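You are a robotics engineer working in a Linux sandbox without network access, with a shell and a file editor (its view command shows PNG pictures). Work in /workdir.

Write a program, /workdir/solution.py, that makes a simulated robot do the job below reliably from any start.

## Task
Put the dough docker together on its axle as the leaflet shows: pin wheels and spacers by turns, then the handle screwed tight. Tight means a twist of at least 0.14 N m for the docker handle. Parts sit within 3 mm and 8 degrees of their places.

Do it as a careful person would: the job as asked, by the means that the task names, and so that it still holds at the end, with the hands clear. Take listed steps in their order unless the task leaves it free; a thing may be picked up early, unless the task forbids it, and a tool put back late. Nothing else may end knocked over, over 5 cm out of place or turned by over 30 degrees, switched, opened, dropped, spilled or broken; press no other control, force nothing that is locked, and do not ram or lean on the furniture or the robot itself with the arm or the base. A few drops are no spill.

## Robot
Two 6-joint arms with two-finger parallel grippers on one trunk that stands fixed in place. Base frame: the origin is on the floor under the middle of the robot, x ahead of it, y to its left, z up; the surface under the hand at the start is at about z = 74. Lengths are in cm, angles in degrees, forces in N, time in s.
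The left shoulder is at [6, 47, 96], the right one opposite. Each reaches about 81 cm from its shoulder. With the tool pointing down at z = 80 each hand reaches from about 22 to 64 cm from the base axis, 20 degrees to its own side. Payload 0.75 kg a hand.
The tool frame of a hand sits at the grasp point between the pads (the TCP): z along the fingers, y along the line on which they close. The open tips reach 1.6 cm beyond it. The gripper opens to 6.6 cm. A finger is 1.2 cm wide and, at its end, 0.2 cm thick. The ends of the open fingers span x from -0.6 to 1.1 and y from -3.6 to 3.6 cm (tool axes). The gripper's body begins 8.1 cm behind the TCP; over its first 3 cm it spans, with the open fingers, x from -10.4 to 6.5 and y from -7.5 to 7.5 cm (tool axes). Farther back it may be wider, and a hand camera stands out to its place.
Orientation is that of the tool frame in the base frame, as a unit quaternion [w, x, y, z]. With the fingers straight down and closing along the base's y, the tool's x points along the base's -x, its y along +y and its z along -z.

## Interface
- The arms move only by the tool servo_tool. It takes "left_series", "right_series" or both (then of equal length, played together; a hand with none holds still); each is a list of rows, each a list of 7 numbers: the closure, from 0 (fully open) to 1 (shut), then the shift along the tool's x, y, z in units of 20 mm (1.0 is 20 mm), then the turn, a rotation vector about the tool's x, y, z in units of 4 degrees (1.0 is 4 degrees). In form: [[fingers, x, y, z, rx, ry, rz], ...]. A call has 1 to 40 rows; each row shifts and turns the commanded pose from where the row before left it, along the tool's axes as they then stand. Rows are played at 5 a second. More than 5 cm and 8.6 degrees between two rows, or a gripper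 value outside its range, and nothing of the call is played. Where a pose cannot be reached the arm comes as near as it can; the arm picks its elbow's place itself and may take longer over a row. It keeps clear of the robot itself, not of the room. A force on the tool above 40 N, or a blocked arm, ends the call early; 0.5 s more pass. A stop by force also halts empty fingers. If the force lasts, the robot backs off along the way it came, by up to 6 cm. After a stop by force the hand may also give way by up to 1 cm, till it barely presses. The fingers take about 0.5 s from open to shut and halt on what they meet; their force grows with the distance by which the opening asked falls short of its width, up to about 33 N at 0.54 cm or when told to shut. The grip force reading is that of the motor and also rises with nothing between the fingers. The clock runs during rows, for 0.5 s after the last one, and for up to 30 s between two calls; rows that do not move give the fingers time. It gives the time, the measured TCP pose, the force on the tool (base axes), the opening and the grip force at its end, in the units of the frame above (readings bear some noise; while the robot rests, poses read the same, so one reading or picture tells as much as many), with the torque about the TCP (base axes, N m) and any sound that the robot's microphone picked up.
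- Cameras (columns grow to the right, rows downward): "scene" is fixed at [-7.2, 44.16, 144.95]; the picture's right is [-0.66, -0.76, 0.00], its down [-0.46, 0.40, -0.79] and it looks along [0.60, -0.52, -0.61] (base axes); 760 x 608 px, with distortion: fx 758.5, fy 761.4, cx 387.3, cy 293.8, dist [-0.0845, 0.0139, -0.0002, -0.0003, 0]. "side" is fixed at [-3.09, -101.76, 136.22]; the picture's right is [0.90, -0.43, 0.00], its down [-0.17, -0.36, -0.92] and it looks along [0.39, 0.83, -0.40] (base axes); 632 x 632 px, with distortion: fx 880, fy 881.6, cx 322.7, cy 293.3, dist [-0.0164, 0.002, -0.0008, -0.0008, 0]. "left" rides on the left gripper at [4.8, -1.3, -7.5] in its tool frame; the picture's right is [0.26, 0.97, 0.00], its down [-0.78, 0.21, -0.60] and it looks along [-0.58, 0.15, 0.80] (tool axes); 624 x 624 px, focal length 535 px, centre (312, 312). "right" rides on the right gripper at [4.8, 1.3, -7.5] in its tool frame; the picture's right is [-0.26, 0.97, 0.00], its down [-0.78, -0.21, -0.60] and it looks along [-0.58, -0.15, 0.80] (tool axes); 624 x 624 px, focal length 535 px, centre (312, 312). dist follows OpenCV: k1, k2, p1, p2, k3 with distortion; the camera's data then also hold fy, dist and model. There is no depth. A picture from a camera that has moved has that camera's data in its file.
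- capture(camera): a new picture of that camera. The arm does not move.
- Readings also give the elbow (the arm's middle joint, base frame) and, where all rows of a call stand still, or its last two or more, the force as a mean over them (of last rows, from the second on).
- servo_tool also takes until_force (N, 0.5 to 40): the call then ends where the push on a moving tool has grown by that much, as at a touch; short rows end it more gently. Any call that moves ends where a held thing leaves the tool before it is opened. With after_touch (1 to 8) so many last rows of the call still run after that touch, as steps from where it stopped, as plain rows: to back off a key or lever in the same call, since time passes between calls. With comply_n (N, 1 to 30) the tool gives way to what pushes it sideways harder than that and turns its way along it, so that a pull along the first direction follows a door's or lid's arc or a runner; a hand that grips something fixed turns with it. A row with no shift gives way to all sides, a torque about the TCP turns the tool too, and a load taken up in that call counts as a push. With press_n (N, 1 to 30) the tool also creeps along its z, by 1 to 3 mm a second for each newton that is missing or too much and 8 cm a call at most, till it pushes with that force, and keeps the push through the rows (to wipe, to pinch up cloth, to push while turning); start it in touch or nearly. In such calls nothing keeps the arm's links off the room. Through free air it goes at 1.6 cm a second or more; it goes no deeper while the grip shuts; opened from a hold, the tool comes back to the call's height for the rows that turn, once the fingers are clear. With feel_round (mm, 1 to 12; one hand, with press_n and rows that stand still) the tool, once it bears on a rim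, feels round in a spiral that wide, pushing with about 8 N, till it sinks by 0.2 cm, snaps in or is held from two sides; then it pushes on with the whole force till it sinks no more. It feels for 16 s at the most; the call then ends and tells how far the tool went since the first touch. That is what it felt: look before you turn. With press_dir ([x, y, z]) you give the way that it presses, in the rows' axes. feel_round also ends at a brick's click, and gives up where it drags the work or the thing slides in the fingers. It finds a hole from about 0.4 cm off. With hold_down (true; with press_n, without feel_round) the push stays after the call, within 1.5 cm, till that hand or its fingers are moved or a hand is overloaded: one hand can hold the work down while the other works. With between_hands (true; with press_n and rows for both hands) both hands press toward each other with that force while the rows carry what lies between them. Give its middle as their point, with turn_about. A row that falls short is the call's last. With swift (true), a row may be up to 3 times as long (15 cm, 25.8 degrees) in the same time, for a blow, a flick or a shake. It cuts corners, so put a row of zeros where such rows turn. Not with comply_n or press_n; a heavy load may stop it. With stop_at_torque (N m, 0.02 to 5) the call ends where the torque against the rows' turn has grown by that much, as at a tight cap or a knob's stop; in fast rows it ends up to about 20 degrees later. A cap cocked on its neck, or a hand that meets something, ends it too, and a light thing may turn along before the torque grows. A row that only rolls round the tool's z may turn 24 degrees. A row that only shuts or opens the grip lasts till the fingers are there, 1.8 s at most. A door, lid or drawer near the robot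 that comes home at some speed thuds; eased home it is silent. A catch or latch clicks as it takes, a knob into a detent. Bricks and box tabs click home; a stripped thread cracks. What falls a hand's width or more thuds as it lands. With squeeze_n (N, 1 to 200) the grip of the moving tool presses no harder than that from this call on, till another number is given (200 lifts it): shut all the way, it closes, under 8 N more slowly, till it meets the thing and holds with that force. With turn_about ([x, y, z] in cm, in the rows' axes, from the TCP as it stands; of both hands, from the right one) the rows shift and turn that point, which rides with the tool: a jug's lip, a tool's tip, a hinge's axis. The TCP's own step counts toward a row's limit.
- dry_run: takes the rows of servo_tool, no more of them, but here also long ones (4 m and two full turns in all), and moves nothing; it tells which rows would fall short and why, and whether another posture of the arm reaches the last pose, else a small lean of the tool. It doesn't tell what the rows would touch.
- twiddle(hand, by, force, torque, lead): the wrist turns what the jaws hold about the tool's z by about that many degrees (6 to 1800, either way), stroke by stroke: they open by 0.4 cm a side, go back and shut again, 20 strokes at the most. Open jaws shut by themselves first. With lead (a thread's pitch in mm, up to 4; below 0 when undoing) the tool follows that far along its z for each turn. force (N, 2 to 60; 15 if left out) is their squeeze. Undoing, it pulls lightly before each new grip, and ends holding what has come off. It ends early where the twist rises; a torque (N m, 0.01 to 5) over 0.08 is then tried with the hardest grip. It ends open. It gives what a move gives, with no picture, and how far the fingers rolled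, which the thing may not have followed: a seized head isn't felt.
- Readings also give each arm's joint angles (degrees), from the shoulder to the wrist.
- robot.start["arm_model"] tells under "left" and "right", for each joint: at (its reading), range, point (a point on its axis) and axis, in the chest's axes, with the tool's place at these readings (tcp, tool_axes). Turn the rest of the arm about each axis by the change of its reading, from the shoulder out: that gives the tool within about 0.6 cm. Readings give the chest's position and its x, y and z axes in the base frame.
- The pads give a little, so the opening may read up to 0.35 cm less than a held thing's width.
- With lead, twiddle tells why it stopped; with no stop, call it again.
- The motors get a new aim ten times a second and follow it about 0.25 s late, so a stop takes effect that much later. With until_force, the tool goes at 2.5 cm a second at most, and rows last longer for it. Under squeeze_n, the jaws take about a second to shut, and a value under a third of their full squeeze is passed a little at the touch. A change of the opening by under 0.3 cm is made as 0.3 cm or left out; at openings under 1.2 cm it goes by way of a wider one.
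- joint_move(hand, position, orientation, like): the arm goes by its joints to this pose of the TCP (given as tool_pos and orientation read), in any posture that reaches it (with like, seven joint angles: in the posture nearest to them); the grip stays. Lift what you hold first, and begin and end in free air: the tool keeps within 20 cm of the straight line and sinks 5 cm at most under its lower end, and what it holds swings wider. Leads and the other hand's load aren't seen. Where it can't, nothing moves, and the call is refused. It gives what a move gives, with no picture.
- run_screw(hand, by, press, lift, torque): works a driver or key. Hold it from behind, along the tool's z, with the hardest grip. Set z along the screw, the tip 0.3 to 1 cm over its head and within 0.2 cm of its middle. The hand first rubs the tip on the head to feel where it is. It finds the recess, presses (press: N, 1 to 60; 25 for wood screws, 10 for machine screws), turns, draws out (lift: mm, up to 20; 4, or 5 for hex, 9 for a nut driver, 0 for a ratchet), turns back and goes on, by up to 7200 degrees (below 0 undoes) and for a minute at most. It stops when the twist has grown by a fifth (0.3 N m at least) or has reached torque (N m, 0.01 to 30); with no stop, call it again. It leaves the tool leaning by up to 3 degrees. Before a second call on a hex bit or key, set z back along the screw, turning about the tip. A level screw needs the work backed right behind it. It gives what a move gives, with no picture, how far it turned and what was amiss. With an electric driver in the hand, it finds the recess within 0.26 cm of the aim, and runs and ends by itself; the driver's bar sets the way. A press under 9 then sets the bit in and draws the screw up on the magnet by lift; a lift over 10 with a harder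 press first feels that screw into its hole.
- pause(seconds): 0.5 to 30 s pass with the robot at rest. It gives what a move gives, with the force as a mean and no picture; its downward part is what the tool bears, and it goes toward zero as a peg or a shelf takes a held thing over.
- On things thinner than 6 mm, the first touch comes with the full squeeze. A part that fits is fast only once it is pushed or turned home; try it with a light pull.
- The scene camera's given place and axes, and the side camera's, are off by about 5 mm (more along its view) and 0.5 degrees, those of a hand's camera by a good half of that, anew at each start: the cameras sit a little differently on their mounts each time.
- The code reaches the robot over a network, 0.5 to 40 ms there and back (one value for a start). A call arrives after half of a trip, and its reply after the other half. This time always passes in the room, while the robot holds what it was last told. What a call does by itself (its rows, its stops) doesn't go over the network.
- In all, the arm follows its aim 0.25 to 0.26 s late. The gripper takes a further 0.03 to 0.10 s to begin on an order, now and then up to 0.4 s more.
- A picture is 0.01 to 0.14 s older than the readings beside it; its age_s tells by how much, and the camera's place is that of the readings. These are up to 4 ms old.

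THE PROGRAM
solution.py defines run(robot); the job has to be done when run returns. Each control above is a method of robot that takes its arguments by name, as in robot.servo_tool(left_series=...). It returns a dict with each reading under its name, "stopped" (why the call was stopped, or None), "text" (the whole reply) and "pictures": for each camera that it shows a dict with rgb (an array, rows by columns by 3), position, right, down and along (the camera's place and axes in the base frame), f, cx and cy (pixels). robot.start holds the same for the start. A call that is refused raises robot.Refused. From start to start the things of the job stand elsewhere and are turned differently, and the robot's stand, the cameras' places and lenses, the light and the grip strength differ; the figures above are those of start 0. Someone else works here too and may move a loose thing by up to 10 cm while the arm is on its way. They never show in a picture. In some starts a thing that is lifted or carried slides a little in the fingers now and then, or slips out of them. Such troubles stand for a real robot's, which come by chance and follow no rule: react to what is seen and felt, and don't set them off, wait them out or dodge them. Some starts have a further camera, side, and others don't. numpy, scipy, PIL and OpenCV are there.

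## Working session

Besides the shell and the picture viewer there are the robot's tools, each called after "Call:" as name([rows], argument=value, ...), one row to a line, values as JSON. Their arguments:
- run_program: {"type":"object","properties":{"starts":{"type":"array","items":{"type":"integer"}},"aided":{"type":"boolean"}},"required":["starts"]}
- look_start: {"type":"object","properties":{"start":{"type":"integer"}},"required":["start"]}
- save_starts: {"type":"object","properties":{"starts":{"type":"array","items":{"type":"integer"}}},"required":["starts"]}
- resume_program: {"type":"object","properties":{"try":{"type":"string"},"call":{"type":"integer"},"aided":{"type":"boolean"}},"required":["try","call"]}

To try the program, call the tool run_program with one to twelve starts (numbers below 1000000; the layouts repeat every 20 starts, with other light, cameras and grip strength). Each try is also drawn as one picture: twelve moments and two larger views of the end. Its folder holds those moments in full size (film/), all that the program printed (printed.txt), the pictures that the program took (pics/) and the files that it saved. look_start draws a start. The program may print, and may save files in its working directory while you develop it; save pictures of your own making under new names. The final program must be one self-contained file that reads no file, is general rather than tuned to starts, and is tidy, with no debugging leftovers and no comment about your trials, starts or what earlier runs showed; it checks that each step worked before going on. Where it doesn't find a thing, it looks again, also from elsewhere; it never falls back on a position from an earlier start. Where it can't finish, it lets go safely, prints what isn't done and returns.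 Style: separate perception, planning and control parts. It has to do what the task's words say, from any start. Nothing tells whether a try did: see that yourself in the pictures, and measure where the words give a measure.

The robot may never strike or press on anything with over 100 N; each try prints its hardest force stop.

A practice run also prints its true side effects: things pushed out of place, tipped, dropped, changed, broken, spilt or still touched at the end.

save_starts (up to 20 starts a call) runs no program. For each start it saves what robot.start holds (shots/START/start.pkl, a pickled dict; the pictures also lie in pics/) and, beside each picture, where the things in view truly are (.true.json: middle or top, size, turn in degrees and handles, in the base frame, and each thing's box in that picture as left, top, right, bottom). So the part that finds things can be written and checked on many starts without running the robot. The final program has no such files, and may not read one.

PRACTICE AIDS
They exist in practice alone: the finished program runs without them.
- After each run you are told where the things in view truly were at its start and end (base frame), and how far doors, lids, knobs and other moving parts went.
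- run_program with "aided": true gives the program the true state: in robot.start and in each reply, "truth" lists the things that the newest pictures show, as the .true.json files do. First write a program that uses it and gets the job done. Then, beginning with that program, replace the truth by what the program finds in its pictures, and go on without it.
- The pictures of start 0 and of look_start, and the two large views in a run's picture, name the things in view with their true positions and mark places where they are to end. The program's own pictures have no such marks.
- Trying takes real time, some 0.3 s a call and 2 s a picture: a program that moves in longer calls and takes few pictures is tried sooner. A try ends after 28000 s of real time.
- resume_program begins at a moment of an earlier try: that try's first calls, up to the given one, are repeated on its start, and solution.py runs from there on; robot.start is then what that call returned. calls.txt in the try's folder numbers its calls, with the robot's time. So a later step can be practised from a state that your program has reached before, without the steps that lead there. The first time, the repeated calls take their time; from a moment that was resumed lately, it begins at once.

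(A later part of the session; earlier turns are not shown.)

```bash
cd /workdir && cat src/c_outline.py src/d_belief.py src/e_scene.py
```

```text
# ======================================================================================
# Perception: fitting shapes to the edges in a picture
# ======================================================================================


def sample(image, pixels):
    pixels = np.asarray(pixels, np.float32)
    return cv2.remap(image, pixels[..., 0], pixels[..., 1], cv2.INTER_LINEAR)


class Picture:
    """A camera's picture with its lens, its stated pose and the edges in it."""

    def __init__(self, data):
        self.rgb = np.asarray(data["rgb"], np.float32)
        self.size = np.array(self.rgb.shape[1::-1])
        self.stated = make_pose(data["position"], nearest_rotation(np.c_[data["right"], data["down"], data["along"]]))
        self.focal = np.array([data["f"], data.get("fy", data["f"])])
        self.centre = np.array([data["cx"], data["cy"]]) - 0.5
        self.radial = np.array(data.get("dist", (0, 0)), float)[:2]
        self.screens = []   # (shape, pose in the camera's frame) of what stands in front of all else
        self.smooth = cv2.GaussianBlur(self.rgb, (0, 0), 0.9)
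        gx = cv2.Sobel(self.smooth, cv2.CV_32F, 1, 0, scale=1 / 8)
        gy = cv2.Sobel(self.smooth, cv2.CV_32F, 0, 1, scale=1 / 8)
        self.tensor = np.dstack([(gx * gx).mean(2), (gx * gy).mean(2), (gy * gy).mean(2)])
        xx, xy, yy = self.tensor.transpose(2, 0, 1)
        self.grain = float(np.sqrt(np.median(xx + yy))) + 0.3
        around = cv2.GaussianBlur(xx + yy, (0, 0), 2.0)
        self.directions = np.dstack([xx - yy, 2 * xy]) / (0.6 * (xx + yy + around) + 4 * self.grain ** 2)[..., None]

    def project(self, points):
        flat = points[..., :2] / np.maximum(points[..., 2:], 0.5)
        r2 = np.minimum((flat ** 2).sum(-1, keepdims=True), 1.5)
        return flat * (1 + self.radial[0] * r2 + self.radial[1] * r2 ** 2) * self.focal + self.centre

    def contains(self, pixels, border=3):
        return ((pixels >= border) & (pixels <= self.size - 1 - border)).all(axis=-1)

    def shows(self, points):
        """Which points (camera frame) are within the picture and behind none of its screens."""
        seen = self.contains(self.project(points)) & (points[:, 2] > 1)
        for shape, pose in self.screens:
            back = inverse(pose)
            for solid in shape.solids:
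                seen[seen] = ~solid.hides(apply(back, points[seen]), back[:3, 3], 0.06)
        return seen


class Outline:
    """Points along the lines of a shape that a picture would show at a pose in the camera's frame."""

    def __init__(self, picture, shape, pose, count=500):
        self.picture = picture
        eye = inverse(pose)[:3, 3]
        lines = [solid.silhouette(eye) for solid in shape.solids] + list(shape.creases)
        starts = np.vstack([line[:-1] for line in lines])
        steps = np.vstack([np.diff(line, axis=0) for line in lines])
        line_of = np.concatenate([np.full(len(line) - 1, i) for i, line in enumerate(lines)])
        lengths = np.linalg.norm(unit(starts + steps - eye) - unit(starts - eye), axis=1) * picture.focal[0] + 1e-9
        ends = np.cumsum(lengths)
        marks = np.arange(0.5, ends[-1], max(2.0, ends[-1] / count))
        piece = np.searchsorted(ends, marks)
        points = starts[piece] + steps[piece] * (1 - (ends[piece] - marks) / lengths[piece])[:, None]
        seen = np.ones(len(points), bool)
        for solid in shape.solids:
            seen[seen] = ~solid.hides(points[seen], eye, -0.015)
        own = seen.sum()
        seen[seen] = picture.shows(apply(pose, points[seen]))
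        self.share = seen.sum() / max(own, 1)
        self.points, self.tangents = points[seen], unit(steps[piece][seen])
        self.line = line_of[piece][seen]
        self.outer = self.line < len(shape.solids)

    def pixels(self, pose):
        """Where the points fall, and the lines' normals there (outward on silhouettes)."""
        at = self.picture.project(apply(pose, self.points))
        along = unit(self.picture.project(apply(pose, self.points + 0.01 * self.tangents)) - at)
        return at, np.c_[along[:, 1], -along[:, 0]]

    def agreement(self, pose, shifts=np.zeros((1, 2))):
        """For each shift in the picture and each point, how well an edge there runs along the line."""
        at, normals = self.pixels(pose)
        doubled = np.c_[normals[:, 0] ** 2 - normals[:, 1] ** 2, 2 * normals[:, 0] * normals[:, 1]]
        found = sample(self.picture.directions, at + shifts[:, None])
        return np.einsum("spk,pk->sp", found, doubled.astype(np.float32))

    def edges(self, pose, reach):
        """The likeliest edge on each point's normal: its place, the normal and a weight."""
        at, normals = self.pixels(pose)
        offsets = np.arange(-reach - 0.5, reach + 0.6, 0.5)
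        xx, xy, yy = sample(self.picture.tensor, at[:, None] + normals[:, None] * offsets[:, None]).transpose(2, 0, 1)
        nx, ny = normals[:, :1], normals[:, 1:]
        across = np.maximum(xx * nx * nx + 2 * xy * nx * ny + yy * ny * ny, 1e-6)
        strength = ndimage.gaussian_filter1d(np.sqrt(across), 0.8, axis=1)
        quality = (across / (xx + yy + 1e-6)) ** 3 * strength / (strength + 5 * self.picture.grain)
        peaks = (strength[:, 1:-1] > strength[:, :-2]) & (strength[:, 1:-1] >= strength[:, 2:])
        merit = peaks * (quality * np.exp(-(offsets / reach) ** 2))[:, 1:-1]
        rows, best = np.arange(len(at)), merit.argmax(axis=1) + 1
        before, peak, after = (strength[rows, best + k] for k in (-1, 0, 1))
        fine = np.clip(0.25 * (after - before) / np.maximum(2 * peak - before - after, 1e-6), -0.25, 0.25)
        return at + normals * (offsets[best] + fine)[:, None], normals, quality[rows, best] * (merit.max(axis=1) > 0)


@dataclass
class Fit:
    """A shape's pose in the camera's frame. The edges alone ask that root @ nudge + rest be zero."""
    pose: np.ndarray
    score: float = 0.0
    share: float = 0.0
    root: np.ndarray = None
    rest: np.ndarray = None


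def slide(picture, shape, pose, reach):
    """The best place for a shape within so many pixels of a pose, with its turn kept."""
    outline = Outline(picture, shape, pose, 250)
    if len(outline.points) < 12:
        return Fit(pose)
    span = np.arange(-int(reach / 2), int(reach / 2) + 1) * 2.0
    shifts = np.stack(np.meshgrid(span, span), -1).reshape(-1, 2)
    scores = outline.agreement(pose, shifts).mean(axis=1)
    depth = apply(pose, outline.points)[:, 2].mean()
    shift = np.r_[shifts[scores.argmax()] / picture.focal * depth, 0]
    return Fit(nudged(pose, shift), float(scores.max()), outline.share)


def refine(picture, shape, pose, expected, spread, reaches=(9, 6, 4, 2.5, 2)):
    """Draws a shape's outline onto the nearest edges; the pose is held to the expected one by its covariance."""
    stiffness = np.zeros((7, 7))
    stiffness[:6, :6], stiffness[6, 6] = np.linalg.inv(spread), 1 / 0.3 ** 2
    for reach in reaches:
        outline = Outline(picture, shape, pose)
        if len(outline.points) < 20:
            return Fit(pose)
        edges, normals, quality = outline.edges(pose, reach)
        swell = 0.0     # silhouettes may seem some tenths of a pixel too fat or too thin
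        for _ in range(4):
            def gaps(d):
                return ((picture.project(apply(nudged(pose, d[:3], d[3:]), outline.points)) - edges) * normals).sum(1)
            gap, slope = jacobian(gaps, 6)
            slope = np.c_[slope, outline.outer]
            weight = quality / (1 + ((gap + swell * outline.outer) / (0.3 * reach)) ** 2) ** 2 / (0.5 * reach) ** 2
            hessian, gradient = slope.T @ (slope * weight[:, None]), slope.T @ (weight * gap)
            step = -np.linalg.solve(hessian + stiffness, gradient + stiffness @ np.r_[difference(pose, expected), 0])
            pose, swell = nudged(pose, step[:3], step[3:6]), step[6]
    gradient += hessian[:, :6] @ step[:6]
    coupling = hessian[:6, 6] / (hessian[6, 6] + stiffness[6, 6])
    root = np.linalg.cholesky(hessian[:6, :6] - np.outer(coupling, hessian[6, :6]) + 1e-6 * np.eye(6)).T
    rest = np.linalg.solve(root.T, gradient[:6] - coupling * gradient[6])
    return Fit(pose, float(outline.agreement(pose).mean()), outline.share, root, rest)


def spread_of(shift, turn):
    return np.diag(np.r_[np.ones(3) * shift, np.ones(3) * turn] ** 2)


def locate(picture, shape, guesses, reach, spread, tries=3):
    """The best fit of a shape from among several guessed poses."""
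    rough = sorted(((slide(picture, shape, guess, reach), guess) for guess in guesses), key=lambda r: -r[0].score)
    return max((refine(picture, shape, fit.pose, guess, spread) for fit, guess in rough[:tries]),
               key=lambda fit: fit.score)


# ======================================================================================
# Perception: what is believed about the hands, the cameras and the things
# ======================================================================================


class Belief:
    """One Gaussian over the corrections to all poses, so that each sighting also calibrates the arm."""

    def __init__(self):
        self.mean, self.cov = np.zeros(0), np.zeros((0, 0))

    def allot(self, count):
        self.mean, self.cov = np.pad(self.mean, (0, count)), np.pad(self.cov, (0, count))
        return np.arange(len(self.mean) - count, len(self.mean))

    def forget(self, slots, spread, keep=0.0):
        self.mean[slots] *= keep
        self.cov[slots] *= keep
        self.cov[:, slots] *= keep
        self.cov[slots, slots] += (1 - keep ** 2) * np.square(spread)

    def relation(self, frame, seen_from, values):
        """One frame's pose within another, and its slope with respect to the corrections."""
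        slots = np.union1d(frame.depends_on(), seen_from.depends_on())
        scatter = np.eye(len(values))[slots]

        def relative(change):
            return inverse(seen_from.pose_at(values + change @ scatter)) @ frame.pose_at(values + change @ scatter)
        pose = relative(np.zeros(len(slots)))
        return pose, jacobian(lambda change: difference(relative(change), pose), len(slots))[1] @ scatter

    def expect(self, frame, camera):
        pose, slope = self.relation(frame, camera, self.mean)
        return pose, slope @ self.cov @ slope.T

    def absorb(self, frame, camera, fit, doubt, gate=np.inf):
        """Takes in a fit whose own error has the covariance doubt, unless it is more surprising than the gate."""
        values, noise = self.mean, 2 * np.eye(6) + fit.root @ doubt @ fit.root.T
        for _ in range(2):
            pose, slope = self.relation(frame, camera, values)
            slope = fit.root @ slope
            miss = fit.root @ difference(pose, fit.pose) + fit.rest + slope @ (self.mean - values)
            weights = np.linalg.inv(slope @ self.cov @ slope.T + noise)
            gain = self.cov @ slope.T @ weights
            values = self.mean - gain @ miss
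        self.surprise = miss @ weights @ miss
        if miss @ weights @ miss > gate:
            return False
        shrink = np.eye(len(values)) - gain @ slope
        self.mean, self.cov = values, shrink @ self.cov @ shrink.T + gain @ noise @ gain.T
        return True


class Frame:
    """A rough pose, in the room or on a hand, with a correction that the belief keeps."""

    def __init__(self, belief, pose, spread, parent=None):
        self.belief, self.slots = belief, belief.allot(6)
        self.put(pose, spread, parent)

    def put(self, pose, spread, parent=None):
        self.rough, self.parent = pose, parent
        self.belief.forget(self.slots, spread)

    def depends_on(self):
        return np.r_[self.slots, self.parent.depends_on()] if self.parent else self.slots

    def local_at(self, values):
        return nudged(self.rough, *values[self.slots].reshape(2, 3))

    def pose_at(self, values):
        return self.parent.pose_at(values) @ self.local_at(values) if self.parent else self.local_at(values)

    @property
    def local(self):
        return self.local_at(self.belief.mean)

    @property
    def pose(self):
        return self.pose_at(self.belief.mean)

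    @property
    def place(self):
        return self.pose[:3, 3]


class Hand:
    """Where a tool truly is: its joints and its base are off by a fixed part and one that varies with posture."""
    FIXED = (0.7, 0.7, 0.7, 2.0, 2.0, 2.0, 0.3, 0.3, 0.3)
    VARYING = (0.1, 0.1, 0.1, 0.35, 0.35, 0.35)

    def __init__(self, belief, chain, joints):
        self.belief, self.chain, self.joints, self.pictured_at = belief, chain, joints, joints
        self.fixed, self.varying = belief.allot(9), belief.allot(6)
        belief.forget(self.fixed, self.FIXED)
        belief.forget(self.varying, self.VARYING)

    def catch_up(self):
        """Lets the varying errors fade by the way that the joints have come since the last picture."""
        way = norm(self.joints - self.pictured_at)
        self.belief.forget(self.varying, self.VARYING, np.exp(-way / 600 - (way / 70) ** 2))
        self.pictured_at = self.joints

    def depends_on(self):
        return np.r_[self.fixed, self.varying]

    def errors(self, values):
        return values[self.fixed[:6]] + values[self.varying], values[self.fixed[6:]]

    def pose_at(self, values):
        offsets, shift = self.errors(values)
        return nudged(self.chain.forward(self.joints + offsets), shift)

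    @property
    def pose(self):
        return self.pose_at(self.belief.mean)

    def posture(self, joints):
        """The tool's true pose and the joints' places at these joint readings."""
        offsets, shift = self.errors(self.belief.mean)
        tool, points, _ = self.chain.frames(joints + offsets)
        return nudged(tool, shift), points + shift

    def joints_for(self, pose, seed=None):
        """The joint readings at which the tool truly has this pose, or None."""
        offsets, shift = self.errors(self.belief.mean)
        joints = self.chain.solve(nudged(pose, -shift), (self.joints if seed is None else seed) + offsets)
        return None if joints is None else joints - offsets


# ======================================================================================
# Perception: the scene
# ======================================================================================


class Thing(Frame):
    def __init__(self, belief, kind, pose, spread):
        super().__init__(belief, pose, spread)
        self.kind = kind

    @property
    def ground(self):
        """The height of the surface round a part that lies loose."""
        upness = abs(self.pose[2, 2])
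        lowest = self.place[2] - self.kind.half * upness - self.kind.width / 2 * np.sqrt(max(1 - upness ** 2, 0))
        return lowest - COLLAR_RISE * (lowest > BOARD_HEIGHT + COLLAR_RISE / 2)


class Scene:
    def __init__(self):
        self.axle, self.loose, self.stack = None, [], []

    def seat(self, kind):
        """How high above the axle's tip the middle of the next part comes to rest."""
        return sum(2 * part.kind.half for part in self.stack) + kind.half - ROD_LENGTH

    def cylinders(self, spared=None):
        """Pose, radius and half height of cylinders that enclose what stands on the table."""
        found = [(part.pose, part.kind.radius, part.kind.half) for part in self.loose + self.stack
                 if part is not spared]
        if self.axle:
            for top, radius in ((0, AXLE.radius), (-ROD_LENGTH, 1.7), (-15.5, 3.6)):
                half = (AXLE_LENGTH + top) / 2
                found.append((self.axle.pose @ make_pose(UP * (top - half)), radius, half))
        return found
```

```bash
cd /workdir && cat src/f_planning.py src/g_control.py
```

```text
# ======================================================================================
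# Planning
# ======================================================================================


def tool_axes(heading, pitch):
    """The axes of a tool that points down, raised by the pitch toward the heading, with its camera behind."""
    return rotation(UP * heading) @ rotation([0, -pitch, 0]) @ np.diag([-1.0, 1.0, -1.0])


def heading_of(tool):
    return bearing(np.cross(tool[:3, 1], UP))


def backed(tool, distance):
    return tool @ make_pose([0, 0, -distance])


def gripping(grip, heading, pitch):
    """The tool's pose in the frame of the part that it grips."""
    return make_pose(UP * grip.height, tool_axes(heading, pitch)) @ make_pose([-PAD_MIDDLE, 0, grip.depth - TIP_REACH])


def row_of_balls(start, end, count):
    """Balls (x, y, z, radius) evenly spaced from one to another."""
    return np.linspace(np.array(start, float), np.array(end, float), count)


@functools.lru_cache(maxsize=None)
def gripper_balls(width):
    """Balls that fill the gripper, but for the ends of its fingers, in the tool's axes."""
    balls = [row_of_balls((x, -6.3, -9.4, 1.5), (x, 6.3, -9.4, 1.5), 7) for x in (-2, 0, 2)]
    balls += [row_of_balls((0, 0, -13, 3.4), (0, 0, -20, 4.2), 3),
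              row_of_balls((-9, 0, -12.4, 3), (-5, 0, -13.4, 2), 3),
              row_of_balls((5.5, -1.5, -8.4, 1.2), (5.5, 1.5, -8.4, 1.2), 2)]
    for side in (-1, 1):
        balls += [row_of_balls((PAD_MIDDLE, side * (width / 2 + 0.5), -0.2, 0.6),
                               (x, side * (width / 2 + 1.9), -5.8, 1.4), 4) for x in (-2.3, 2.8)]
    return np.vstack(balls)


def strain(joints):
    """How near a posture comes to a singular one or to the joints' ends; infinite if it is too near."""
    if joints is None:
        return np.inf
    _, shoulder, elbow, forearm, wrist, roll = joints
    if not (-70 < shoulder < 68 and 12 < elbow < 165 and abs(forearm) < 120 and 14 < wrist < 122 and abs(roll) < 165):
        return np.inf
    near = np.maximum([(38 - elbow) / 14, (32 - wrist) / 10, (wrist - 105) / 12], 0)
    return float(near @ near + (forearm / 60) ** 2 + (roll / 100) ** 2)


@dataclass
class Choice:
    """A pose of a tool, with its cost and the posture that reaches it."""
    cost: float
    tool: np.ndarray
    joints: np.ndarray


def cheapest(choices):
    best = min(choices, key=lambda choice: choice.cost, default=None)
    return best if best and np.isfinite(best.cost) else None


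class Planner:
    """Chooses postures and paths for one arm that keep clear of the things, the table and the other arm."""
    APPROACH = 4.5      # the fingers come at a part along their length from so far
    LIFT = 2.5
    PITCHES = (0, 8, 15, 22, 30, 35, 40, 45)
    PLATFORM = np.array([11.3, -12.0])      # the front edge of the robot's stand, ahead of and above a shoulder

    def __init__(self, scene, arm):
        self.scene, self.arm, self.hand = scene, arm, arm.hand
        self.shoulder = arm.chain.shoulder

    def outward(self, place):
        return bearing(place - self.shoulder)

    def reach(self, tool):
        """The elbow-up posture that gives the tool this pose, or None."""
        chain = self.arm.chain
        base = chain.zero[0] + wrap(self.outward(apply(tool, chain.wrist)) - self.outward(chain.points[4]))
        return self.hand.joints_for(tool, np.array([base, 20, 80, 0, 60, wrap(base - heading_of(tool))]))

    @staticmethod
    def balls(arm, joints, width):
        tool, points = arm.hand.posture(joints)
        gripper = gripper_balls(round(width, 1))
        return tool, np.vstack([np.c_[apply(tool, gripper[:, :3]), gripper[:, 3]],
                                row_of_balls((*points[4], 4.0), (*points[2], 4.5), 8)])

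    def clearance(self, joints, width=OPENING, spared=None, load=None):
        """The least gap between the arm, with its load, and all but the spared thing."""
        tool, balls = self.balls(self.arm, joints, width)
        if load:
            ends = apply(tool @ load.local, np.outer([-1, 1], UP) * max(load.kind.half - load.kind.radius / 2, 0))
            balls = np.vstack([balls, row_of_balls(*np.c_[ends, [load.kind.radius] * 2], 3)])
        centres = balls[:, :3]
        gaps = [centres[:, 2] - BOARD_HEIGHT + 0.6 * (balls[:, 3] < 1) * 2.5,
                ((centres - self.shoulder)[:, ::2] - self.PLATFORM).max(axis=1)]
        for pose, radius, half in self.scene.cylinders(spared):
            local = apply(inverse(pose), centres)
            outside = np.c_[np.hypot(local[:, 0], local[:, 1]) - radius, np.abs(local[:, 2]) - half]
            gaps.append(np.hypot(*np.maximum(outside, 0).T) + np.minimum(outside.max(axis=1), 0))
        others = self.balls(self.arm.other, self.arm.other.joints, OPENING)[1]
        gaps.append((cdist(centres, others[:, :3]) - others[:, 3] - 2.5).min(axis=1))
        return float((np.min(gaps, axis=0) - balls[:, 3]).min())

    def judge(self, tools, cost=0.0, least=0.5, **room):
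        """The choice of the first of some poses, at the cost of the worst of them."""
        postures, worst = [], 0.0
        for tool in tools:
            postures.append(self.reach(tool))
            effort = strain(postures[-1])
            gap = self.clearance(postures[-1], **room) if np.isfinite(effort) else -np.inf
            if gap < least:
                return Choice(np.inf, tools[0], None)
            worst = max(worst, effort + max(least + 1.2 - gap, 0) ** 2)
        return Choice(cost + worst, tools[0], postures[0])

    def grasps(self, part, grip, pitch):
        kind = part.kind
        ways_up = [np.eye(4)] + [make_pose(axes=rotation([180, 0, 0]))] * (kind is not HANDLE)
        for way_up, heading in itertools.product(ways_up, np.arange(grip.turn, 360, kind.period or 15)):
            tool = part.pose @ way_up @ gripping(grip, heading, pitch)
            tips = apply(tool, np.vstack([finger_corners(side, kind.width + 1, 0) for side in (-1, 1)]))
            turn = wrap(heading_of(tool) - self.outward(part.place))
            if tool[2, 2] < -0.6 and abs(turn) < 100 and tips[:, 2].min() > part.ground + 0.03:
                yield self.judge([tool, backed(tool, self.APPROACH), nudged(tool, UP * self.LIFT)], spared=part)

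    def on_axle(self, hold, spin, height):
        """The tool's pose that has a held part on the axle's line, its middle so high above the tip."""
        return self.scene.axle.pose @ upright(UP * height, spin) @ inverse(hold)

    def threading(self, kind, hold, width):
        """The best spin to put a held part on the axle with, and the cost; wheels go on gap to pin."""
        first = kind.period / 2 * sum(part.kind is kind for part in self.scene.stack)
        options = []
        for spin in np.arange(0, 360, kind.period if kind is WHEEL else 15) + first:
            tools = [self.on_axle(hold, spin, height) for height in (kind.half + 2.2, self.scene.seat(kind) + 2.5)]
            if abs(wrap(heading_of(tools[0]) - self.outward(self.scene.axle.place))) < 40:
                options.append((self.judge(tools, least=0.2, width=width).cost, spin))
        return min(options, default=(np.inf, None))

    def pick(self, part):
        """The best grasp of a part with which it can also be put on the axle."""
        choices = []
        for rank, grip in enumerate(part.kind.grips):
            for pitch in self.PITCHES:
                onward = self.threading(part.kind, inverse(gripping(grip, grip.turn, pitch)), part.kind.width)[0]
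                if np.isfinite(onward) and (grasp := cheapest(self.grasps(part, grip, pitch))):
                    grasp.cost += onward + rank + ((pitch - part.kind.pitch) / 15) ** 2
                    grasp.info = (rank, pitch, round(wrap(heading_of(grasp.tool) - self.outward(part.place))))
                    choices.append(grasp)
            if choices and cheapest(choices).cost < rank + 2.5:
                break
        return cheapest(choices)


# ======================================================================================
# Control
# ======================================================================================


class Trouble(Exception):
    """A step did not work out."""


class Play:
    """Friction makes a soft joint stand still while its command crosses a band; this tracks and learns the bands."""
    USUAL = np.array([0.42, 1.4, 0.7, 0.25, 0.25, 0.25])

    def __init__(self):
        self.band = self.USUAL.copy()
        self.slack, self.side = np.zeros(6), np.zeros(6)

    def centre(self):
        self.slack, self.side = np.zeros(6), np.zeros(6)

    def lengthen(self, steps):
        """The commanded steps that make the joints take the wanted ones."""
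        slack, commands = self.slack, []
        for step in steps:
            way = np.sign(step) * (np.abs(step) > 0.015)
            extra = way * np.maximum(0.45 * self.band - way * slack, 0)
            slack = np.where(way, way * self.band / 2, slack)
            commands.append(step + extra)
        return commands

    def note(self, commands, moved):
        """Takes in how far the joints have moved under some commanded steps."""
        total, way = np.sum(commands, axis=0), np.zeros(6)
        for command in commands:
            way = np.where(np.abs(command) > 0.015, np.sign(command), way)
        one_way = np.abs(commands).sum(axis=0) < np.abs(total) + 0.05
        followed = (way * moved > 0.06) | ~one_way
        slack = self.slack + total - moved
        turned_back = followed & one_way & (way * self.side < 0) & (np.abs(moved).max() < 6)
        self.band += turned_back * np.clip(0.4 * (way * slack - self.band / 2), -0.2, 0.2)
        self.band = np.clip(self.band, 0.4 * self.USUAL, 1.9 * self.USUAL)
        self.slack = np.where(followed, way * self.band / 2, slack)
        self.side = np.where(followed, way, self.side)


class Arm:
    """Moves one arm and its gripper. Every move starts from the readings, so errors do not add up."""
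    SAG = np.array([0.0, 1.0, 0.3, 0.0, 0.0, 0.0])      # how far the joints hang beyond their commands
    GUARD = 14                                          # N

    def __init__(self, robot, name, belief):
        start = robot.start
        self.robot, self.name, self.other = robot, name, None
        self.chain = Chain(start["arm_model"][name],
                           make_pose(start["chest position"], nearest_rotation(np.array(start["chest axes"]).T)))
        self.hand = Hand(belief, self.chain, self.chain.zero)
        self.play, self.closure = Play(), 0.0
        self.read(start)

    @property
    def joints(self):
        return self.hand.joints

    @property
    def tool(self):
        return self.hand.pose

    def read(self, reply):
        """Takes in a reply; the coarse joint readings are sharpened with the reading of the tool's pose."""
        def reading(key):
            return np.array(reply[f"{self.name}_{key}"], float)
        joints = reading("joint angles")[self.chain.used]
        tool, slope = self.chain.slope(joints)
        miss = difference(make_pose(reading("tool_pos"), quaternion_axes(reading("orientation"))), tool)
        self.hand.joints = joints + slope.T @ np.linalg.solve(slope @ slope.T + spread_of(0.5, 2.0), miss)
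        self.width, self.force, self.torque = float(reading("width")), reading("force"), reading("ft_torque")
        self.reply = reply

    def call(self, control, **arguments):
        try:
            reply = getattr(self.robot, control)(**arguments)
        except self.robot.Refused as refusal:
            raise Trouble(f"the robot refused a move ({refusal})") from refusal
        self.read(reply)
        self.other.read(reply)
        return reply

    def step(self, steps, rest=1, **options):
        """Takes one joint step in each row and then rests for some rows; tells whether nothing stopped it."""
        commands = self.play.lengthen(steps) + [np.zeros(6)] * rest
        before = self.joints
        aims = before + self.play.slack - self.SAG + np.cumsum([np.zeros(6), *commands], axis=0)
        changes = [inverse(a) @ b for a, b in itertools.pairwise(map(self.chain.forward, aims))]
        rows = [np.r_[self.closure, change[:3, 3] / 2, rotation_vector(change) / 4].tolist() for change in changes]
        if self.call("servo_tool", **{f"{self.name}_series": rows}, **options)["stopped"]:
            self.play.centre()
            return False
        self.play.note(commands, self.joints - before)
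        return True

    def follow(self, path, pace=3.0, turn_pace=7.0, **options):
        """Goes through the postures at so many cm and degrees a row; tells whether nothing stopped it."""
        steps = []
        for start, end in itertools.pairwise([self.joints, *path]):
            poses = map(self.chain.forward, np.linspace(start, end, 5))
            quarters = [difference(b, a) for a, b in itertools.pairwise(poses)]
            count = int(4 * max(max(norm(way[:3]) / pace, norm(way[3:]) / turn_pace) for way in quarters)) + 1
            steps += [(end - start) / count] * count
        return all(self.step(steps[first:first + 36], **options) for first in range(0, len(steps), 36))

    def posture_for(self, tool):
        joints = self.hand.joints_for(tool)
        if joints is None:
            raise Trouble("a place is out of reach")
        return joints

    def glide(self, goal, leg=2.6, pace=0.7):
        """Takes the tool along a straight line in short legs; tells whether nothing held it up."""
        start = self.tool
        way = difference(goal, start)
        legs = int(norm(way[:3]) / leg) + 1
        for done in range(legs):
            poses = [nudged(start, *(way * (done + share) / legs).reshape(2, 3)) for share in (0.5, 1.0)]
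            self.follow([self.posture_for(pose) for pose in poses], pace, until_force=self.GUARD)
            if norm(difference(poses[-1], self.tool)[:3]) > 0.9:
                return False
        return True

    def settle(self, goal, point=(0, 0, 0), within=(0.1, 0.1, 0.1), tries=10):
        """Creeps up on a pose till a point of the tool is in its place; tells whether it got there."""
        posture = self.posture_for(goal)
        wanted = apply(self.chain.forward(posture), point)
        push = np.zeros(6)
        for turn in range(tries + 1):
            tool, points, directions = self.chain.frames(self.joints)
            miss, step = (wanted - apply(tool, point)) / within, posture - self.joints
            step[3:] *= np.abs(step[3:]) > 0.6 + 0.2 * turn
            if turn == tries or (norm(miss) < 1 and not step[3:].any()):
                break
            slope = (np.cross(directions, apply(tool, point) - points) * DEG / within).T
            step[:3] = self.least_stir(slope[:, :3], miss - slope[:, 3:] @ step[3:])
            before = self.joints
            self.step([step + push * np.sign(step)])
            push = 0.08 * self.play.band * (np.abs(self.joints - before) < 0.4 * np.abs(step))
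        return norm(miss) < 2

    def least_stir(self, slope, miss):
        """Steps of the first three joints that undo most of a miss and turn as few of them back as may be."""
        options = []
        for used in itertools.product((0, 1), repeat=3):
            step = np.linalg.lstsq(slope * used, miss, rcond=None)[0] * used
            stir = 0.1 * sum(used) + 0.25 * np.sum(step * self.play.side[:3] < 0)
            options.append((norm(slope @ step - miss) ** 2 + stir, step))
        return min(options, key=lambda option: option[0])[1]

    def open(self, width=OPENING):
        self.closure = float(np.clip(1 - width / OPENING, 0, 1))
        self.step([], rest=3)

    def shut(self, squeeze):
        self.closure = 1.0
        self.step([], rest=5, squeeze_n=squeeze)
```

```bash
cd /workdir && cat dev/x_common.py dev/x4.py dev/x5.py dev/lib.py dev/truth.py dev/mk.sh dev/ov.py dev/mos.py
```

```text
import pickle,time
np.set_printoptions(precision=2,suppress=True,linewidth=220)
def nominal(h):
    s=-1 if h=='left' else 1
    return make_pose([4.8,1.3*s,-7.5],nearest_rotation(np.array([[-.256*s,-.7753,-.5774],[.9667,-.205*s,-.153*s],[0,-.5974,.802]])))
SH={'wheel':wheel_shape(),'spacer':spacer_shape(),'handle':handle_shape(),'axle':axle_shape()}
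NM={'pin wheel':'wheel','spacer':'spacer','docker handle':'handle','docker axle':'axle'}
LOG=dict(calls=[],pics=[])
_call=Arm.call
def call(self,control,**a):
    R=_call(self,control,**a)
    LOG['calls'].append(dict(h=self.name,band=self.play.band.copy(),q=self.joints.copy(),a=a,r={k:v for k,v in self.reply.items() if k!='pictures'}))
    extra=[l for l in self.reply['text'].split('\n') if not l.startswith(('time:','left_','right_','chest','left joints','right joints'))]
    if extra: print('   !!',len(LOG['calls'])+len(LOG['pics']),extra)
    return R
Arm.call=call
def tool_axes(az,th): return rotation(UP*az)@rotation([0,-th,0])@np.diag([-1.,1,-1])
class X:
    def __init__(s,robot):
        s.r=robot; s.b=Belief(); s.arm={h:Arm(robot,h,s.b) for h in HANDS}; s.cam={}; s.things=[]; s.arm['left'].other=s.arm['right']; s.arm['right'].other=s.arm['left']
        for h in HANDS:
            N=inverse(nominal(h))
            M=inverse(locate(Picture(robot.start['pictures'][h]),finger_edges(s.arm[h].width),[nudged(N,[0,0,dz]) for dz in np.arange(-.9,.91,.1)],50,spread_of(.3,.3)).pose)
            s.cam[h]=Frame(s.b,M,[.04]*3+[.2]*3,s.arm[h].hand)
        for t in robot.start['truth']:
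            if t['name'] in NM:
                k=NM[t['name']]; f=Frame(s.b,upright([*t['centre'][:2],95 if k=='axle' else t['centre'][2]],t['yaw']),[.5,.5,.04,.3,.3,3]); f.kind=k; f.true=f.rough; s.things.append(f)
        s.axle=s.of('axle')[0]; LOG['start']=robot.start
    def of(s,k): return [t for t in s.things if t.kind==k]
    def az(s,h,p): return bearing(p-s.arm[h].chain.shoulder)
    def ik(s,h,pose):
        a=s.arm[h]; q=a.hand.joints_for(pose,np.array([a.chain.zero[0]+a.chain.axes[0,2]*wrap(s.az(h,pose[:3,3])-s.az(h,a.chain.points[4])),30,60,0,60,0]))
        assert q is not None,pose
        return q
    def go(s,h,*poses): s.arm[h].follow([s.ik(h,p) for p in poses],rest=2)
    def line(s,h,pose,pace=1.,**o):
        a=s.arm[h]; P=a.hand.pose; d=difference(pose,P); n=int(max(norm(d[:3])/pace,norm(d[3:])/6.5)*1.05)+1
        return a.follow([s.ik(h,nudged(P,d[:3]*k/n,d[3:]*k/n)) for k in range(1,n+1)],pace,rest=1,**o)
    def settle(s,h,pose,**o):
        n=len(LOG['calls']); e=s.arm[h].settle(pose,**o); print('settle',len(LOG['calls'])-n,e,end='; ')
    def show(s,h,tag,goal=None):
        a=s.arm[h]; print(len(LOG['calls'])+len(LOG['pics']),tag,a.hand.pose[:3,3],'' if goal is None else difference(a.hand.pose,goal),'F',a.force,'T',a.torque,'w',a.width,a.reply[h+'_grasp_force'])
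    def look(s,h,*things):
        a=s.arm[h]; a.hand.catch_up(); r=s.r.capture(camera=h); pic=Picture(r['pictures'][h]); cam=s.cam[h]
        pic.screens=[(fingers_shape(a.width),inverse(cam.local))]; e=dict(h=h,pic=r['pictures'][h],truth=r.get('truth'),q=a.joints,w=a.width,mount=cam.local,fits=[]); LOG['pics'].append(e)
        for t in things:
            G,cov=s.b.expect(t,cam); sd=np.sqrt(np.diag(cov))
            if not pic.contains(pic.project(G[:3,3]),-20): print('   out',t.kind); continue
            fit=locate(pic,SH[t.kind],[nudged(G,G[:3,3]*k*(sd[2]+.1)/G[2,3])@upright([0,0,0],y) for k in(-2,-1,0,1,2) for y in(-3,0,3)],min(70,12+3*sd[:2].max()*535/G[2,3]),cov*2+spread_of(.2,1))
            if fit.score>.55:
                s.b.absorb(t,cam,fit,spread_of(.02,.3)+np.outer(*[np.r_[G[:3,3]*(.015 if t.kind=='axle' else .005),0,0,0]]*2)+(t.kind in('axle','spacer'))*np.outer(*[np.r_[0,0,0,G[:3,2]*30]]*2)); e['fits'].append((t.kind,fit.pose))
                if t.parent is a.hand: pic.screens.append((SH[t.kind],fit.pose))
            else: e['fits'].append((t.kind,G))
            if fit.score<.6: print('  ',len(LOG['calls'])+len(LOG['pics']),'see',t.kind,'%.2f %.2f'%(fit.score,fit.share),difference(fit.pose,G),'sur %.0f'%getattr(s.b,'surprise',0),t.place,'lean %.1f'%lean(t.pose),'yaw %.1f'%bearing(t.pose[:,0]))
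        s.truth=r.get('truth',[])
    def true(s,t):
        c=[e for e in s.truth if NM.get(e['name'])==t.kind]
        if c: e=min(c,key=lambda e:norm(e['centre']-t.place)); print('   TRUE',t.kind,e['centre'],e['yaw'],e['tilt'])
def run(robot):
    try: main(X(robot))
    finally: pickle.dump(LOG,open('log.pkl','wb'))
def ring_part(x,h,w,th,phase,squeeze,depth,seat,off=(0,0,0)):
    a=x.arm[h]; A=x.axle
    def grasp():
        az=x.az(h,w.place)
        if w.kind=='wheel': az+=wrap(bearing(w.pose[:,0])+phase-az,30)
        return make_pose(w.place,tool_axes(az,th))@make_pose([-.255,0,depth-1.6])
    back=lambda P,d:P@make_pose([0,0,-d])
    x.go(h,nudged(back(grasp(),6),UP*18),back(grasp(),12)); x.look(h,w)
    x.go(h,back(grasp(),4.5)); x.look(h,w)
    x.line(h,grasp()); x.show(h,'at',grasp()); x.settle(h,grasp(),within=.08); a.shut(squeeze); x.show(h,'shut',grasp())
    hold=lambda:w.put(inverse(a.hand.pose)@w.pose,[.2]*3+[4]*3,a.hand)
    hold(); x.look(h,w); x.line(h,nudged(a.hand.pose,UP*3)); hold(); x.look(h,w); x.true(w)
    def over(z):
        az=x.az(h,A.place)-bearing(np.cross(a.hand.pose[:3,1],UP)); ax=A.pose[:3,2]
        R=rotation(UP*az)@w.pose[:3,:3]; R=rotation(turn_between(R[:,2],ax))@R
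        return make_pose(A.place+ax*z+off,R)@inverse(w.local)
    half=.7 if w.kind=='wheel' else .5
    x.go(h,nudged(a.hand.pose,UP*20),back(over(3),4)); hold(); x.look(h,w,A)
    x.go(h,over(half+2)); hold(); x.look(h,w,A)
    x.line(h,over(half+.3)); x.settle(h,over(half+.3)); x.show(h,'hover',over(half+.3))
    x.line(h,over(-half),.3,until_force=10); x.show(h,'in',over(-half)); hold(); x.look(h,w,A); x.true(w)
    x.line(h,over(seat-95),1.,until_force=12); x.show(h,'down',over(seat-95)); hold(); x.look(h,w,A); x.true(w)
    a.open(); w.put(nudged(w.pose,-UP*.3),[.1,.1,.4,2,2,3]); x.line(h,back(a.hand.pose,5)); x.look(h,w,A); x.true(w); x.true(A)
    x.go(h,nudged(back(a.hand.pose,3),UP*10))
PARK={'left':make_pose([34,47,104],tool_axes(0,20)),'right':make_pose([34,-47,104],tool_axes(0,20))}

def handle_on(x,th,depth=2.6,squeeze=20,turn=0):
    h='right'; a=x.arm[h]; A=x.axle; w=x.of('handle')[0]
    back=lambda P,d:P@make_pose([0,0,-d])
    x.go('right',PARK['right'])
    az=x.az('left',A.place); R=tool_axes(az,40); M=x.cam['left'].local
    x.go('left',make_pose(A.place-R@apply(M,[0,-3,27]),R)); x.look('left',A)
    def grasp():
        az=x.az(h,w.place); az+=wrap(bearing(w.pose[:,0])-az,90)
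        return make_pose(apply(w.pose,[0,0,3.8-depth+1]),tool_axes(az,th))@make_pose([-.255,0,-.6])
    x.go(h,make_pose(A.place,tool_axes(x.az(h,A.place),20))@make_pose([0,0,-7])); x.look(h,A)
    x.go(h,nudged(back(grasp(),6),UP*12),back(grasp(),11)@make_pose([3-th/12,0,0])); x.look(h,w)
    x.go(h,back(grasp(),5)@make_pose([3-th/12,0,0])); x.look(h,w); x.go(h,back(grasp(),3.5))
    x.line(h,grasp()); x.show(h,'at',grasp()); x.settle(h,grasp(),within=.08); a.shut(squeeze); x.show(h,'shut',grasp())
    hold=lambda:w.put(inverse(a.hand.pose)@w.pose,[.2]*3+[2]*3,a.hand)
    hold(); x.look(h,w); x.line(h,nudged(a.hand.pose,UP*3)); hold(); x.look(h,w); x.true(w)
    def over(z,turn=turn):
        az=x.az(h,A.place)+turn-bearing(np.cross(a.hand.pose[:3,1],UP)); ax=A.pose[:3,2]
        R=rotation(UP*az)@w.pose[:3,:3]; R=rotation(turn_between(R[:,2],ax))@R
        return make_pose(A.place+ax*z,R)@inverse(w.local)
    x.go(h,nudged(a.hand.pose,UP*19),nudged(over(3.8+1),-3.5*rotation(UP*x.az(h,A.place))[:,0])); hold(); x.look(h,w,A); x.look('left',w,A)
    x.line(h,over(3.8+.4)); x.settle(h,over(3.8+.4),point=apply(w.local,[0,0,-3.8])); x.look('left',w,A); x.true(w); x.true(A)
    x.settle(h,over(3.8+.25),point=apply(w.local,[0,0,-3.8])); x.show(h,'hover',over(3.8+.25))
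    return a,w,A,over
def main(x):
    if x.axle.place[0]>45: return screw(x)
    W=sorted(x.of('wheel'),key=lambda t:norm(t.place-x.arm['right'].chain.shoulder)); S=sorted(x.of('spacer'),key=lambda t:-norm(t.place-x.arm['right'].chain.shoulder))
    x.go('left',PARK['left'])
    probe(x,'right',S[0],15,0,20,.7); probe(x,'right',W[0],30,15,20,1.1)
def probe(x,h,w,th,phase,squeeze,depth):
    a=x.arm[h]; A=x.axle
    def grasp():
        az=x.az(h,w.place)
        if w.kind=='wheel': az+=wrap(bearing(w.pose[:,0])+phase-az,30)
        return make_pose(w.place,tool_axes(az,th))@make_pose([-.255,0,depth-1.6])
    back=lambda P,d:P@make_pose([0,0,-d])
    x.go(h,nudged(back(grasp(),6),UP*18),back(grasp(),12)); x.look(h,w)
    x.go(h,back(grasp(),4.5)); x.look(h,w)
    x.line(h,grasp()); x.settle(h,grasp(),within=.1); a.shut(squeeze)
    hold=lambda:w.put(inverse(a.hand.pose)@w.pose,[.3]*3+[6]*3,a.hand)
    hold(); x.line(h,nudged(a.hand.pose,UP*3)); hold(); x.look(h,w)
    def over(z,off=(0,0,0)):
        az=x.az(h,A.place)-bearing(np.cross(a.hand.pose[:3,1],UP)); ax=A.pose[:3,2]
        R=rotation(UP*az)@w.pose[:3,:3]; R=rotation(turn_between(R[:,2],ax))@R
        return make_pose(A.place+ax*z+rotation(UP*x.az(h,A.place))@off,R)@inverse(w.local)
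    half=.7 if w.kind=='wheel' else .5
    x.go(h,nudged(back(a.hand.pose,4),UP*18),back(over(3),4)); hold(); x.look(h,w,A)
    for off in[(.25,0,0),(0,.3,0),(-.35,0,0),(0,-.45,0),(.55,0,0),(-.8,0,0)]:
        x.go(h,over(half+2.3)); hold(); x.look(h,w,A); print('OFF',off)
        x.line(h,over(half+.25,off)); x.settle(h,over(half+.25,off),within=.07); x.look(h); x.true(w); x.true(A); g=over(-half,off); L=w.local
        x.line(h,g,.3,until_force=10); x.show(h,'in',g); hold(); x.look(h,w); x.true(w); print('   slid',difference(w.local,L))
        x.line(h,nudged(g,UP*3.5))
    x.go(h,over(half+2.3)); hold(); x.look(h,w,A); x.line(h,over(half+.25)); x.settle(h,over(half+.25),within=.07); x.line(h,over(-3),.4); a.open(); x.line(h,back(a.hand.pose,10))
def screw(x):
    a,w,A,over=handle_on(x,30,squeeze=25); h='right'
    x.line(h,over(2.5),.3,until_force=10); x.show(h,'in',over(3.8))
    P0=over(2.9)
    def arc(t0,t1,dz,n): return [x.ik(h,nudged(upright(A.place,t)@make_pose(-A.place)@P0,UP*dz)) for t in np.linspace(t0,t1,n+1)[1:]]
    now=lambda:difference(a.hand.pose,P0)[5]
    def sh(tag): print(tag,'%.1f'%now(),'F',a.force,'T',a.torque,a.width)
    for i in range(16):
        ok=a.follow(arc(now(),-45,-.3-i*.03,14),rest=0,stop_at_torque=.08); sh('turned')
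        if not ok and i>13: break
        if not ok: a.follow(arc(now(),-45,-.3-i*.03,14))
        a.open(5.5); a.follow(arc(now(),45,-i*.03,14),rest=1); a.shut(200)
    for i in range(70):
        q=arc(now(),now()-2,-.7,2); a.play([q[1]-q[0]]*2,rest=1); sh('more')
        if abs(a.torque[2])>2 or a.width>2.9 or now()<-50: break
    x.look('left'); x.true(w); x.true(A)
    a.open()
def main(x):
    W=sorted(x.of('wheel'),key=lambda t:norm(t.place-x.arm['right'].chain.shoulder)); S=sorted(x.of('spacer'),key=lambda t:-norm(t.place-x.arm['right'].chain.shoulder))
    x.go('left',PARK['left'])
    probe(x,'right',S[0],20,0,20,.7,[(.15,0),(0,.2),(-.25,0),(0,-.3),(.4,0),(-.7,0)]); probe(x,'right',W[0],30,15,20,1.1,[(.15,0),(0,.2),(-.25,0),(0,-.3),(.4,0),(-.7,0)])
    probe(x,'right',x.of('handle')[0],15,0,25,1.1,[(0,0),(.1,0),(-.1,0),(0,.15),(0,-.15),(.2,0),(-.2,0),(0,.3)])
    print(x.arm['right'].play.band); print('.\n'*1500)
def probe(x,h,w,th,phase,squeeze,depth,offs):
    a=x.arm[h]; A=x.axle; H=w.kind=='handle'
    def grasp():
        az=x.az(h,w.place)
        if w.kind!='spacer': az+=wrap(bearing(w.pose[:,0])+phase-az,90 if H else 30)
        return make_pose(w.place+UP*2*H,tool_axes(az,th))@make_pose([-.255,0,depth-1.6])
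    back=lambda P,d:P@make_pose([0,0,-d])
    x.go(h,nudged(back(grasp(),6),UP*18),back(grasp(),12)@make_pose([2*H,0,0])); x.look(h,w)
    x.go(h,back(grasp(),4.5)); x.look(h,w)
    a.glide(grasp()); x.settle(h,grasp()); a.shut(squeeze)
    hold=lambda:w.put(inverse(a.hand.pose)@w.pose,[.3]*3+[6]*3,a.hand)
    hold(); a.glide(nudged(a.hand.pose,UP*2.5)); hold(); x.look(h,w)
    def over(z,off=(0,0)):
        az=x.az(h,A.place)-bearing(np.cross(a.hand.pose[:3,1],UP)); ax=A.pose[:3,2]
        R=rotation(UP*az)@w.pose[:3,:3]; R=rotation(turn_between(R[:,2],ax))@R
        return make_pose(A.place+ax*z+rotation(UP*x.az(h,A.place))@[*off,0],R)@inverse(w.local)
    half={'wheel':.7,'spacer':.5,'handle':3.8}[w.kind]
    x.go(h,nudged(back(a.hand.pose,4),UP*18),over(half+1.5,(-4,3.5*H))); hold(); x.look(h,w,A)
    for n,off in enumerate(offs+[(0,0)]):
        x.go(h,over(half+1.2,(-3,3.5)) if H else over(half+2.5)); hold(); x.look(h,w,A); print('\nOFF',w.kind,off,A.place)
        pt=apply(w.local,[0,0,-half])
        a.glide(over(half+1,off)); a.glide(over(half+.5,off)); x.settle(h,over(half+.35,off),point=pt,within=(.07,.07,.15)); x.settle(h,over(half+.1,off),point=pt,within=(.06,.06,.1)); x.look(h); x.true(w); x.true(A); g=over(half-.7,off); L=w.local
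        a.glide(g,pace=.15); x.show(h,'in',g); hold(); x.look(h,w); x.true(w); print('   slid',difference(w.local,L))
        if n==len(offs): break
        a.glide(nudged(g,UP*2.5))
    if not H: a.glide(over(-3))
    a.open(); x.line(h,back(a.hand.pose,8))
import glob,pickle,sys,time
sys.path.insert(0,'/workdir/dev')
exec(compile(''.join(open(f).read() for f in sorted(glob.glob('/workdir/src/*.py'))),'/workdir/dev/all.py','exec'))
open('/workdir/dev/all.py','w').write(''.join(open(f).read() for f in sorted(glob.glob('/workdir/src/*.py'))))
from truth import truth
from mos import mosaic
np.set_printoptions(precision=2,suppress=True,linewidth=220)
from scipy.spatial.transform import Rotation as Rot
def toolpose(r,h):
    q=r[h+'_orientation']; return make_pose(r[h+'_tool_pos'],Rot.from_quat([*q[1:],q[0]]).as_matrix())
def draw(pic,items,k=2,crop=True,pad=25):
    im=cv2.resize(pic.rgb.astype(np.uint8),None,fx=k,fy=k,interpolation=cv2.INTER_CUBIC); P=[]
    for sh,pose in items:
        o=Outline(pic,sh,pose)
        if len(o.points)==0: continue
        at,n=o.pixels(pose); a=o.agreement(pose)[0]; P.append(at)
        for p,s,nn in zip(at,a,n):
            q=((p+.5)*k-.5); cv2.circle(im,tuple(np.round(q*16).astype(int)),14,(0,255,0) if s>.4 else (0,0,255),-1,cv2.LINE_AA,4)
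    if crop and P:
        P=np.vstack(P); c=(P.min(0)+P.max(0))/2; r=(P.max(0)-P.min(0)).max()/2+pad; lo=np.maximum(c-r,0)*k; hi=(c+r)*k
        im=im[int(lo[1]):int(hi[1]),int(lo[0]):int(hi[0])]
    return np.ascontiguousarray(im)
def nominal(h):
    s=-1 if h=='left' else 1
    return make_pose([4.8,1.3*s,-7.5],nearest_rotation(np.array([[-.256*s,-.7753,-.5774],[.9667,-.205*s,-.153*s],[0,-.5974,.802]])))
def mount_of(start,h):
    N=inverse(nominal(h))
    return inverse(locate(Picture(start['pictures'][h]),finger_edges(start[h+'_width']),[nudged(N,[0,0,dz]) for dz in np.arange(-.9,.91,.1)],50,spread_of(.3,.3)).pose)
import json,glob,pickle,numpy as np
def truth(s):
    T={}
    for f in glob.glob(f'/workdir/shots/{s%20}/pics/*.true.json'):
        for t in json.load(open(f))['things']: T[(t['name'],tuple(t['centre']))]=t
    out={}
    for k in T: out.setdefault(k[0],[]).append(T[k])
    return out
if __name__=='__main__':
  np.set_printoptions(precision=0,suppress=True,linewidth=200)
  for s in range(20):
    T=truth(s); L=np.array([6,47]); R=np.array([6,-47])
    d=lambda n,S: np.array([np.linalg.norm(np.array(t['centre'][:2])-S) for t in T[n]]).round().astype(int)
    print(s,'axle L',d('docker axle',L),'R',d('docker axle',R),'| wheels L',d('pin wheel',L),'R',d('pin wheel',R),'| spacers R',d('spacer',R),'handle R',d('docker handle',R))
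cd /workdir; cat src/[abcdg]_*.py dev/x_common.py dev/$1.py > solution.py; python3 -m py_compile solution.py
from lib import *
import glob
L=pickle.load(open(glob.glob(f'/workdir/runs/{sys.argv[1]}*')[0]+'/log.pkl','rb'))
SH={'wheel':wheel_shape(),'spacer':spacer_shape(),'handle':handle_shape(),'axle':axle_shape()}
ix=eval(sys.argv[2]); cols=int(sys.argv[3]) if len(sys.argv)>3 else 4
mosaic([draw(Picture(L['pics'][i]['pic']),[(SH[k],p) for k,p in L['pics'][i]['fits']],1,False) for i in ix],'/workdir/dev/m.png',cols,1600//cols)
import sys,glob
from PIL import Image,ImageDraw
def mosaic(files,out,cols=6,sz=320):
    rows=(len(files)+cols-1)//cols
    W=Image.new('RGB',(cols*sz,rows*sz))
    for i,f in enumerate(files):
        im=Image.open(f) if isinstance(f,str) else Image.fromarray(f)
        im=im.convert('RGB'); k=sz/max(im.size); im=im.resize((int(im.size[0]*k),int(im.size[1]*k)),Image.LANCZOS)
        ImageDraw.Draw(im).text((3,3),f.split('/')[-1] if isinstance(f,str) else str(i),fill=(0,255,0))
        W.paste(im,((i%cols)*sz,(i//cols)*sz))
    W.save(out)
if __name__=='__main__':
    mosaic(sys.argv[3:],'/workdir/dev/m.png',int(sys.argv[1]),int(sys.argv[2]))
```

```bash
cd /workdir
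python3 dev/mos.py 2 800 shots/3/pics/000_scene.png shots/12/pics/000_scene.png shots/3/pics/000_right.png shots/12/pics/000_left.png; ls runs; ls runs/003_start1/pics | head -40; ls shots/3/pics
```

```text
002_start0
003_start1
003_start3
004_start3
004_start7
005_start3
006_start3
007_start2
008_start0
009_start18
009_start9
010_start9
000_left.json
000_left.png
000_right.json
000_right.png
000_scene.json
000_scene.png
000_side.json
000_side.png
002_left.json
002_left.png
003_right.json
003_right.png
005_left.json
005_left.png
006_right.json
006_right.png
009_left.json
009_left.png
010_right.json
010_right.png
012_left.json
012_left.png
013_right.json
013_right.png
015_left.json
015_left.png
016_right.json
016_right.png
019_left.json
019_left.png
020_right.json
020_right.png
022_left.json
022_left.png
023_right.json
023_right.png
025_left.json
025_left.png
026_right.json
026_right.png
000_left.json
000_left.png
000_left.true.json
000_right.json
000_right.png
000_right.true.json
000_scene.json
000_scene.png
000_scene.true.json
000_side.json
000_side.png
000_side.true.json
```

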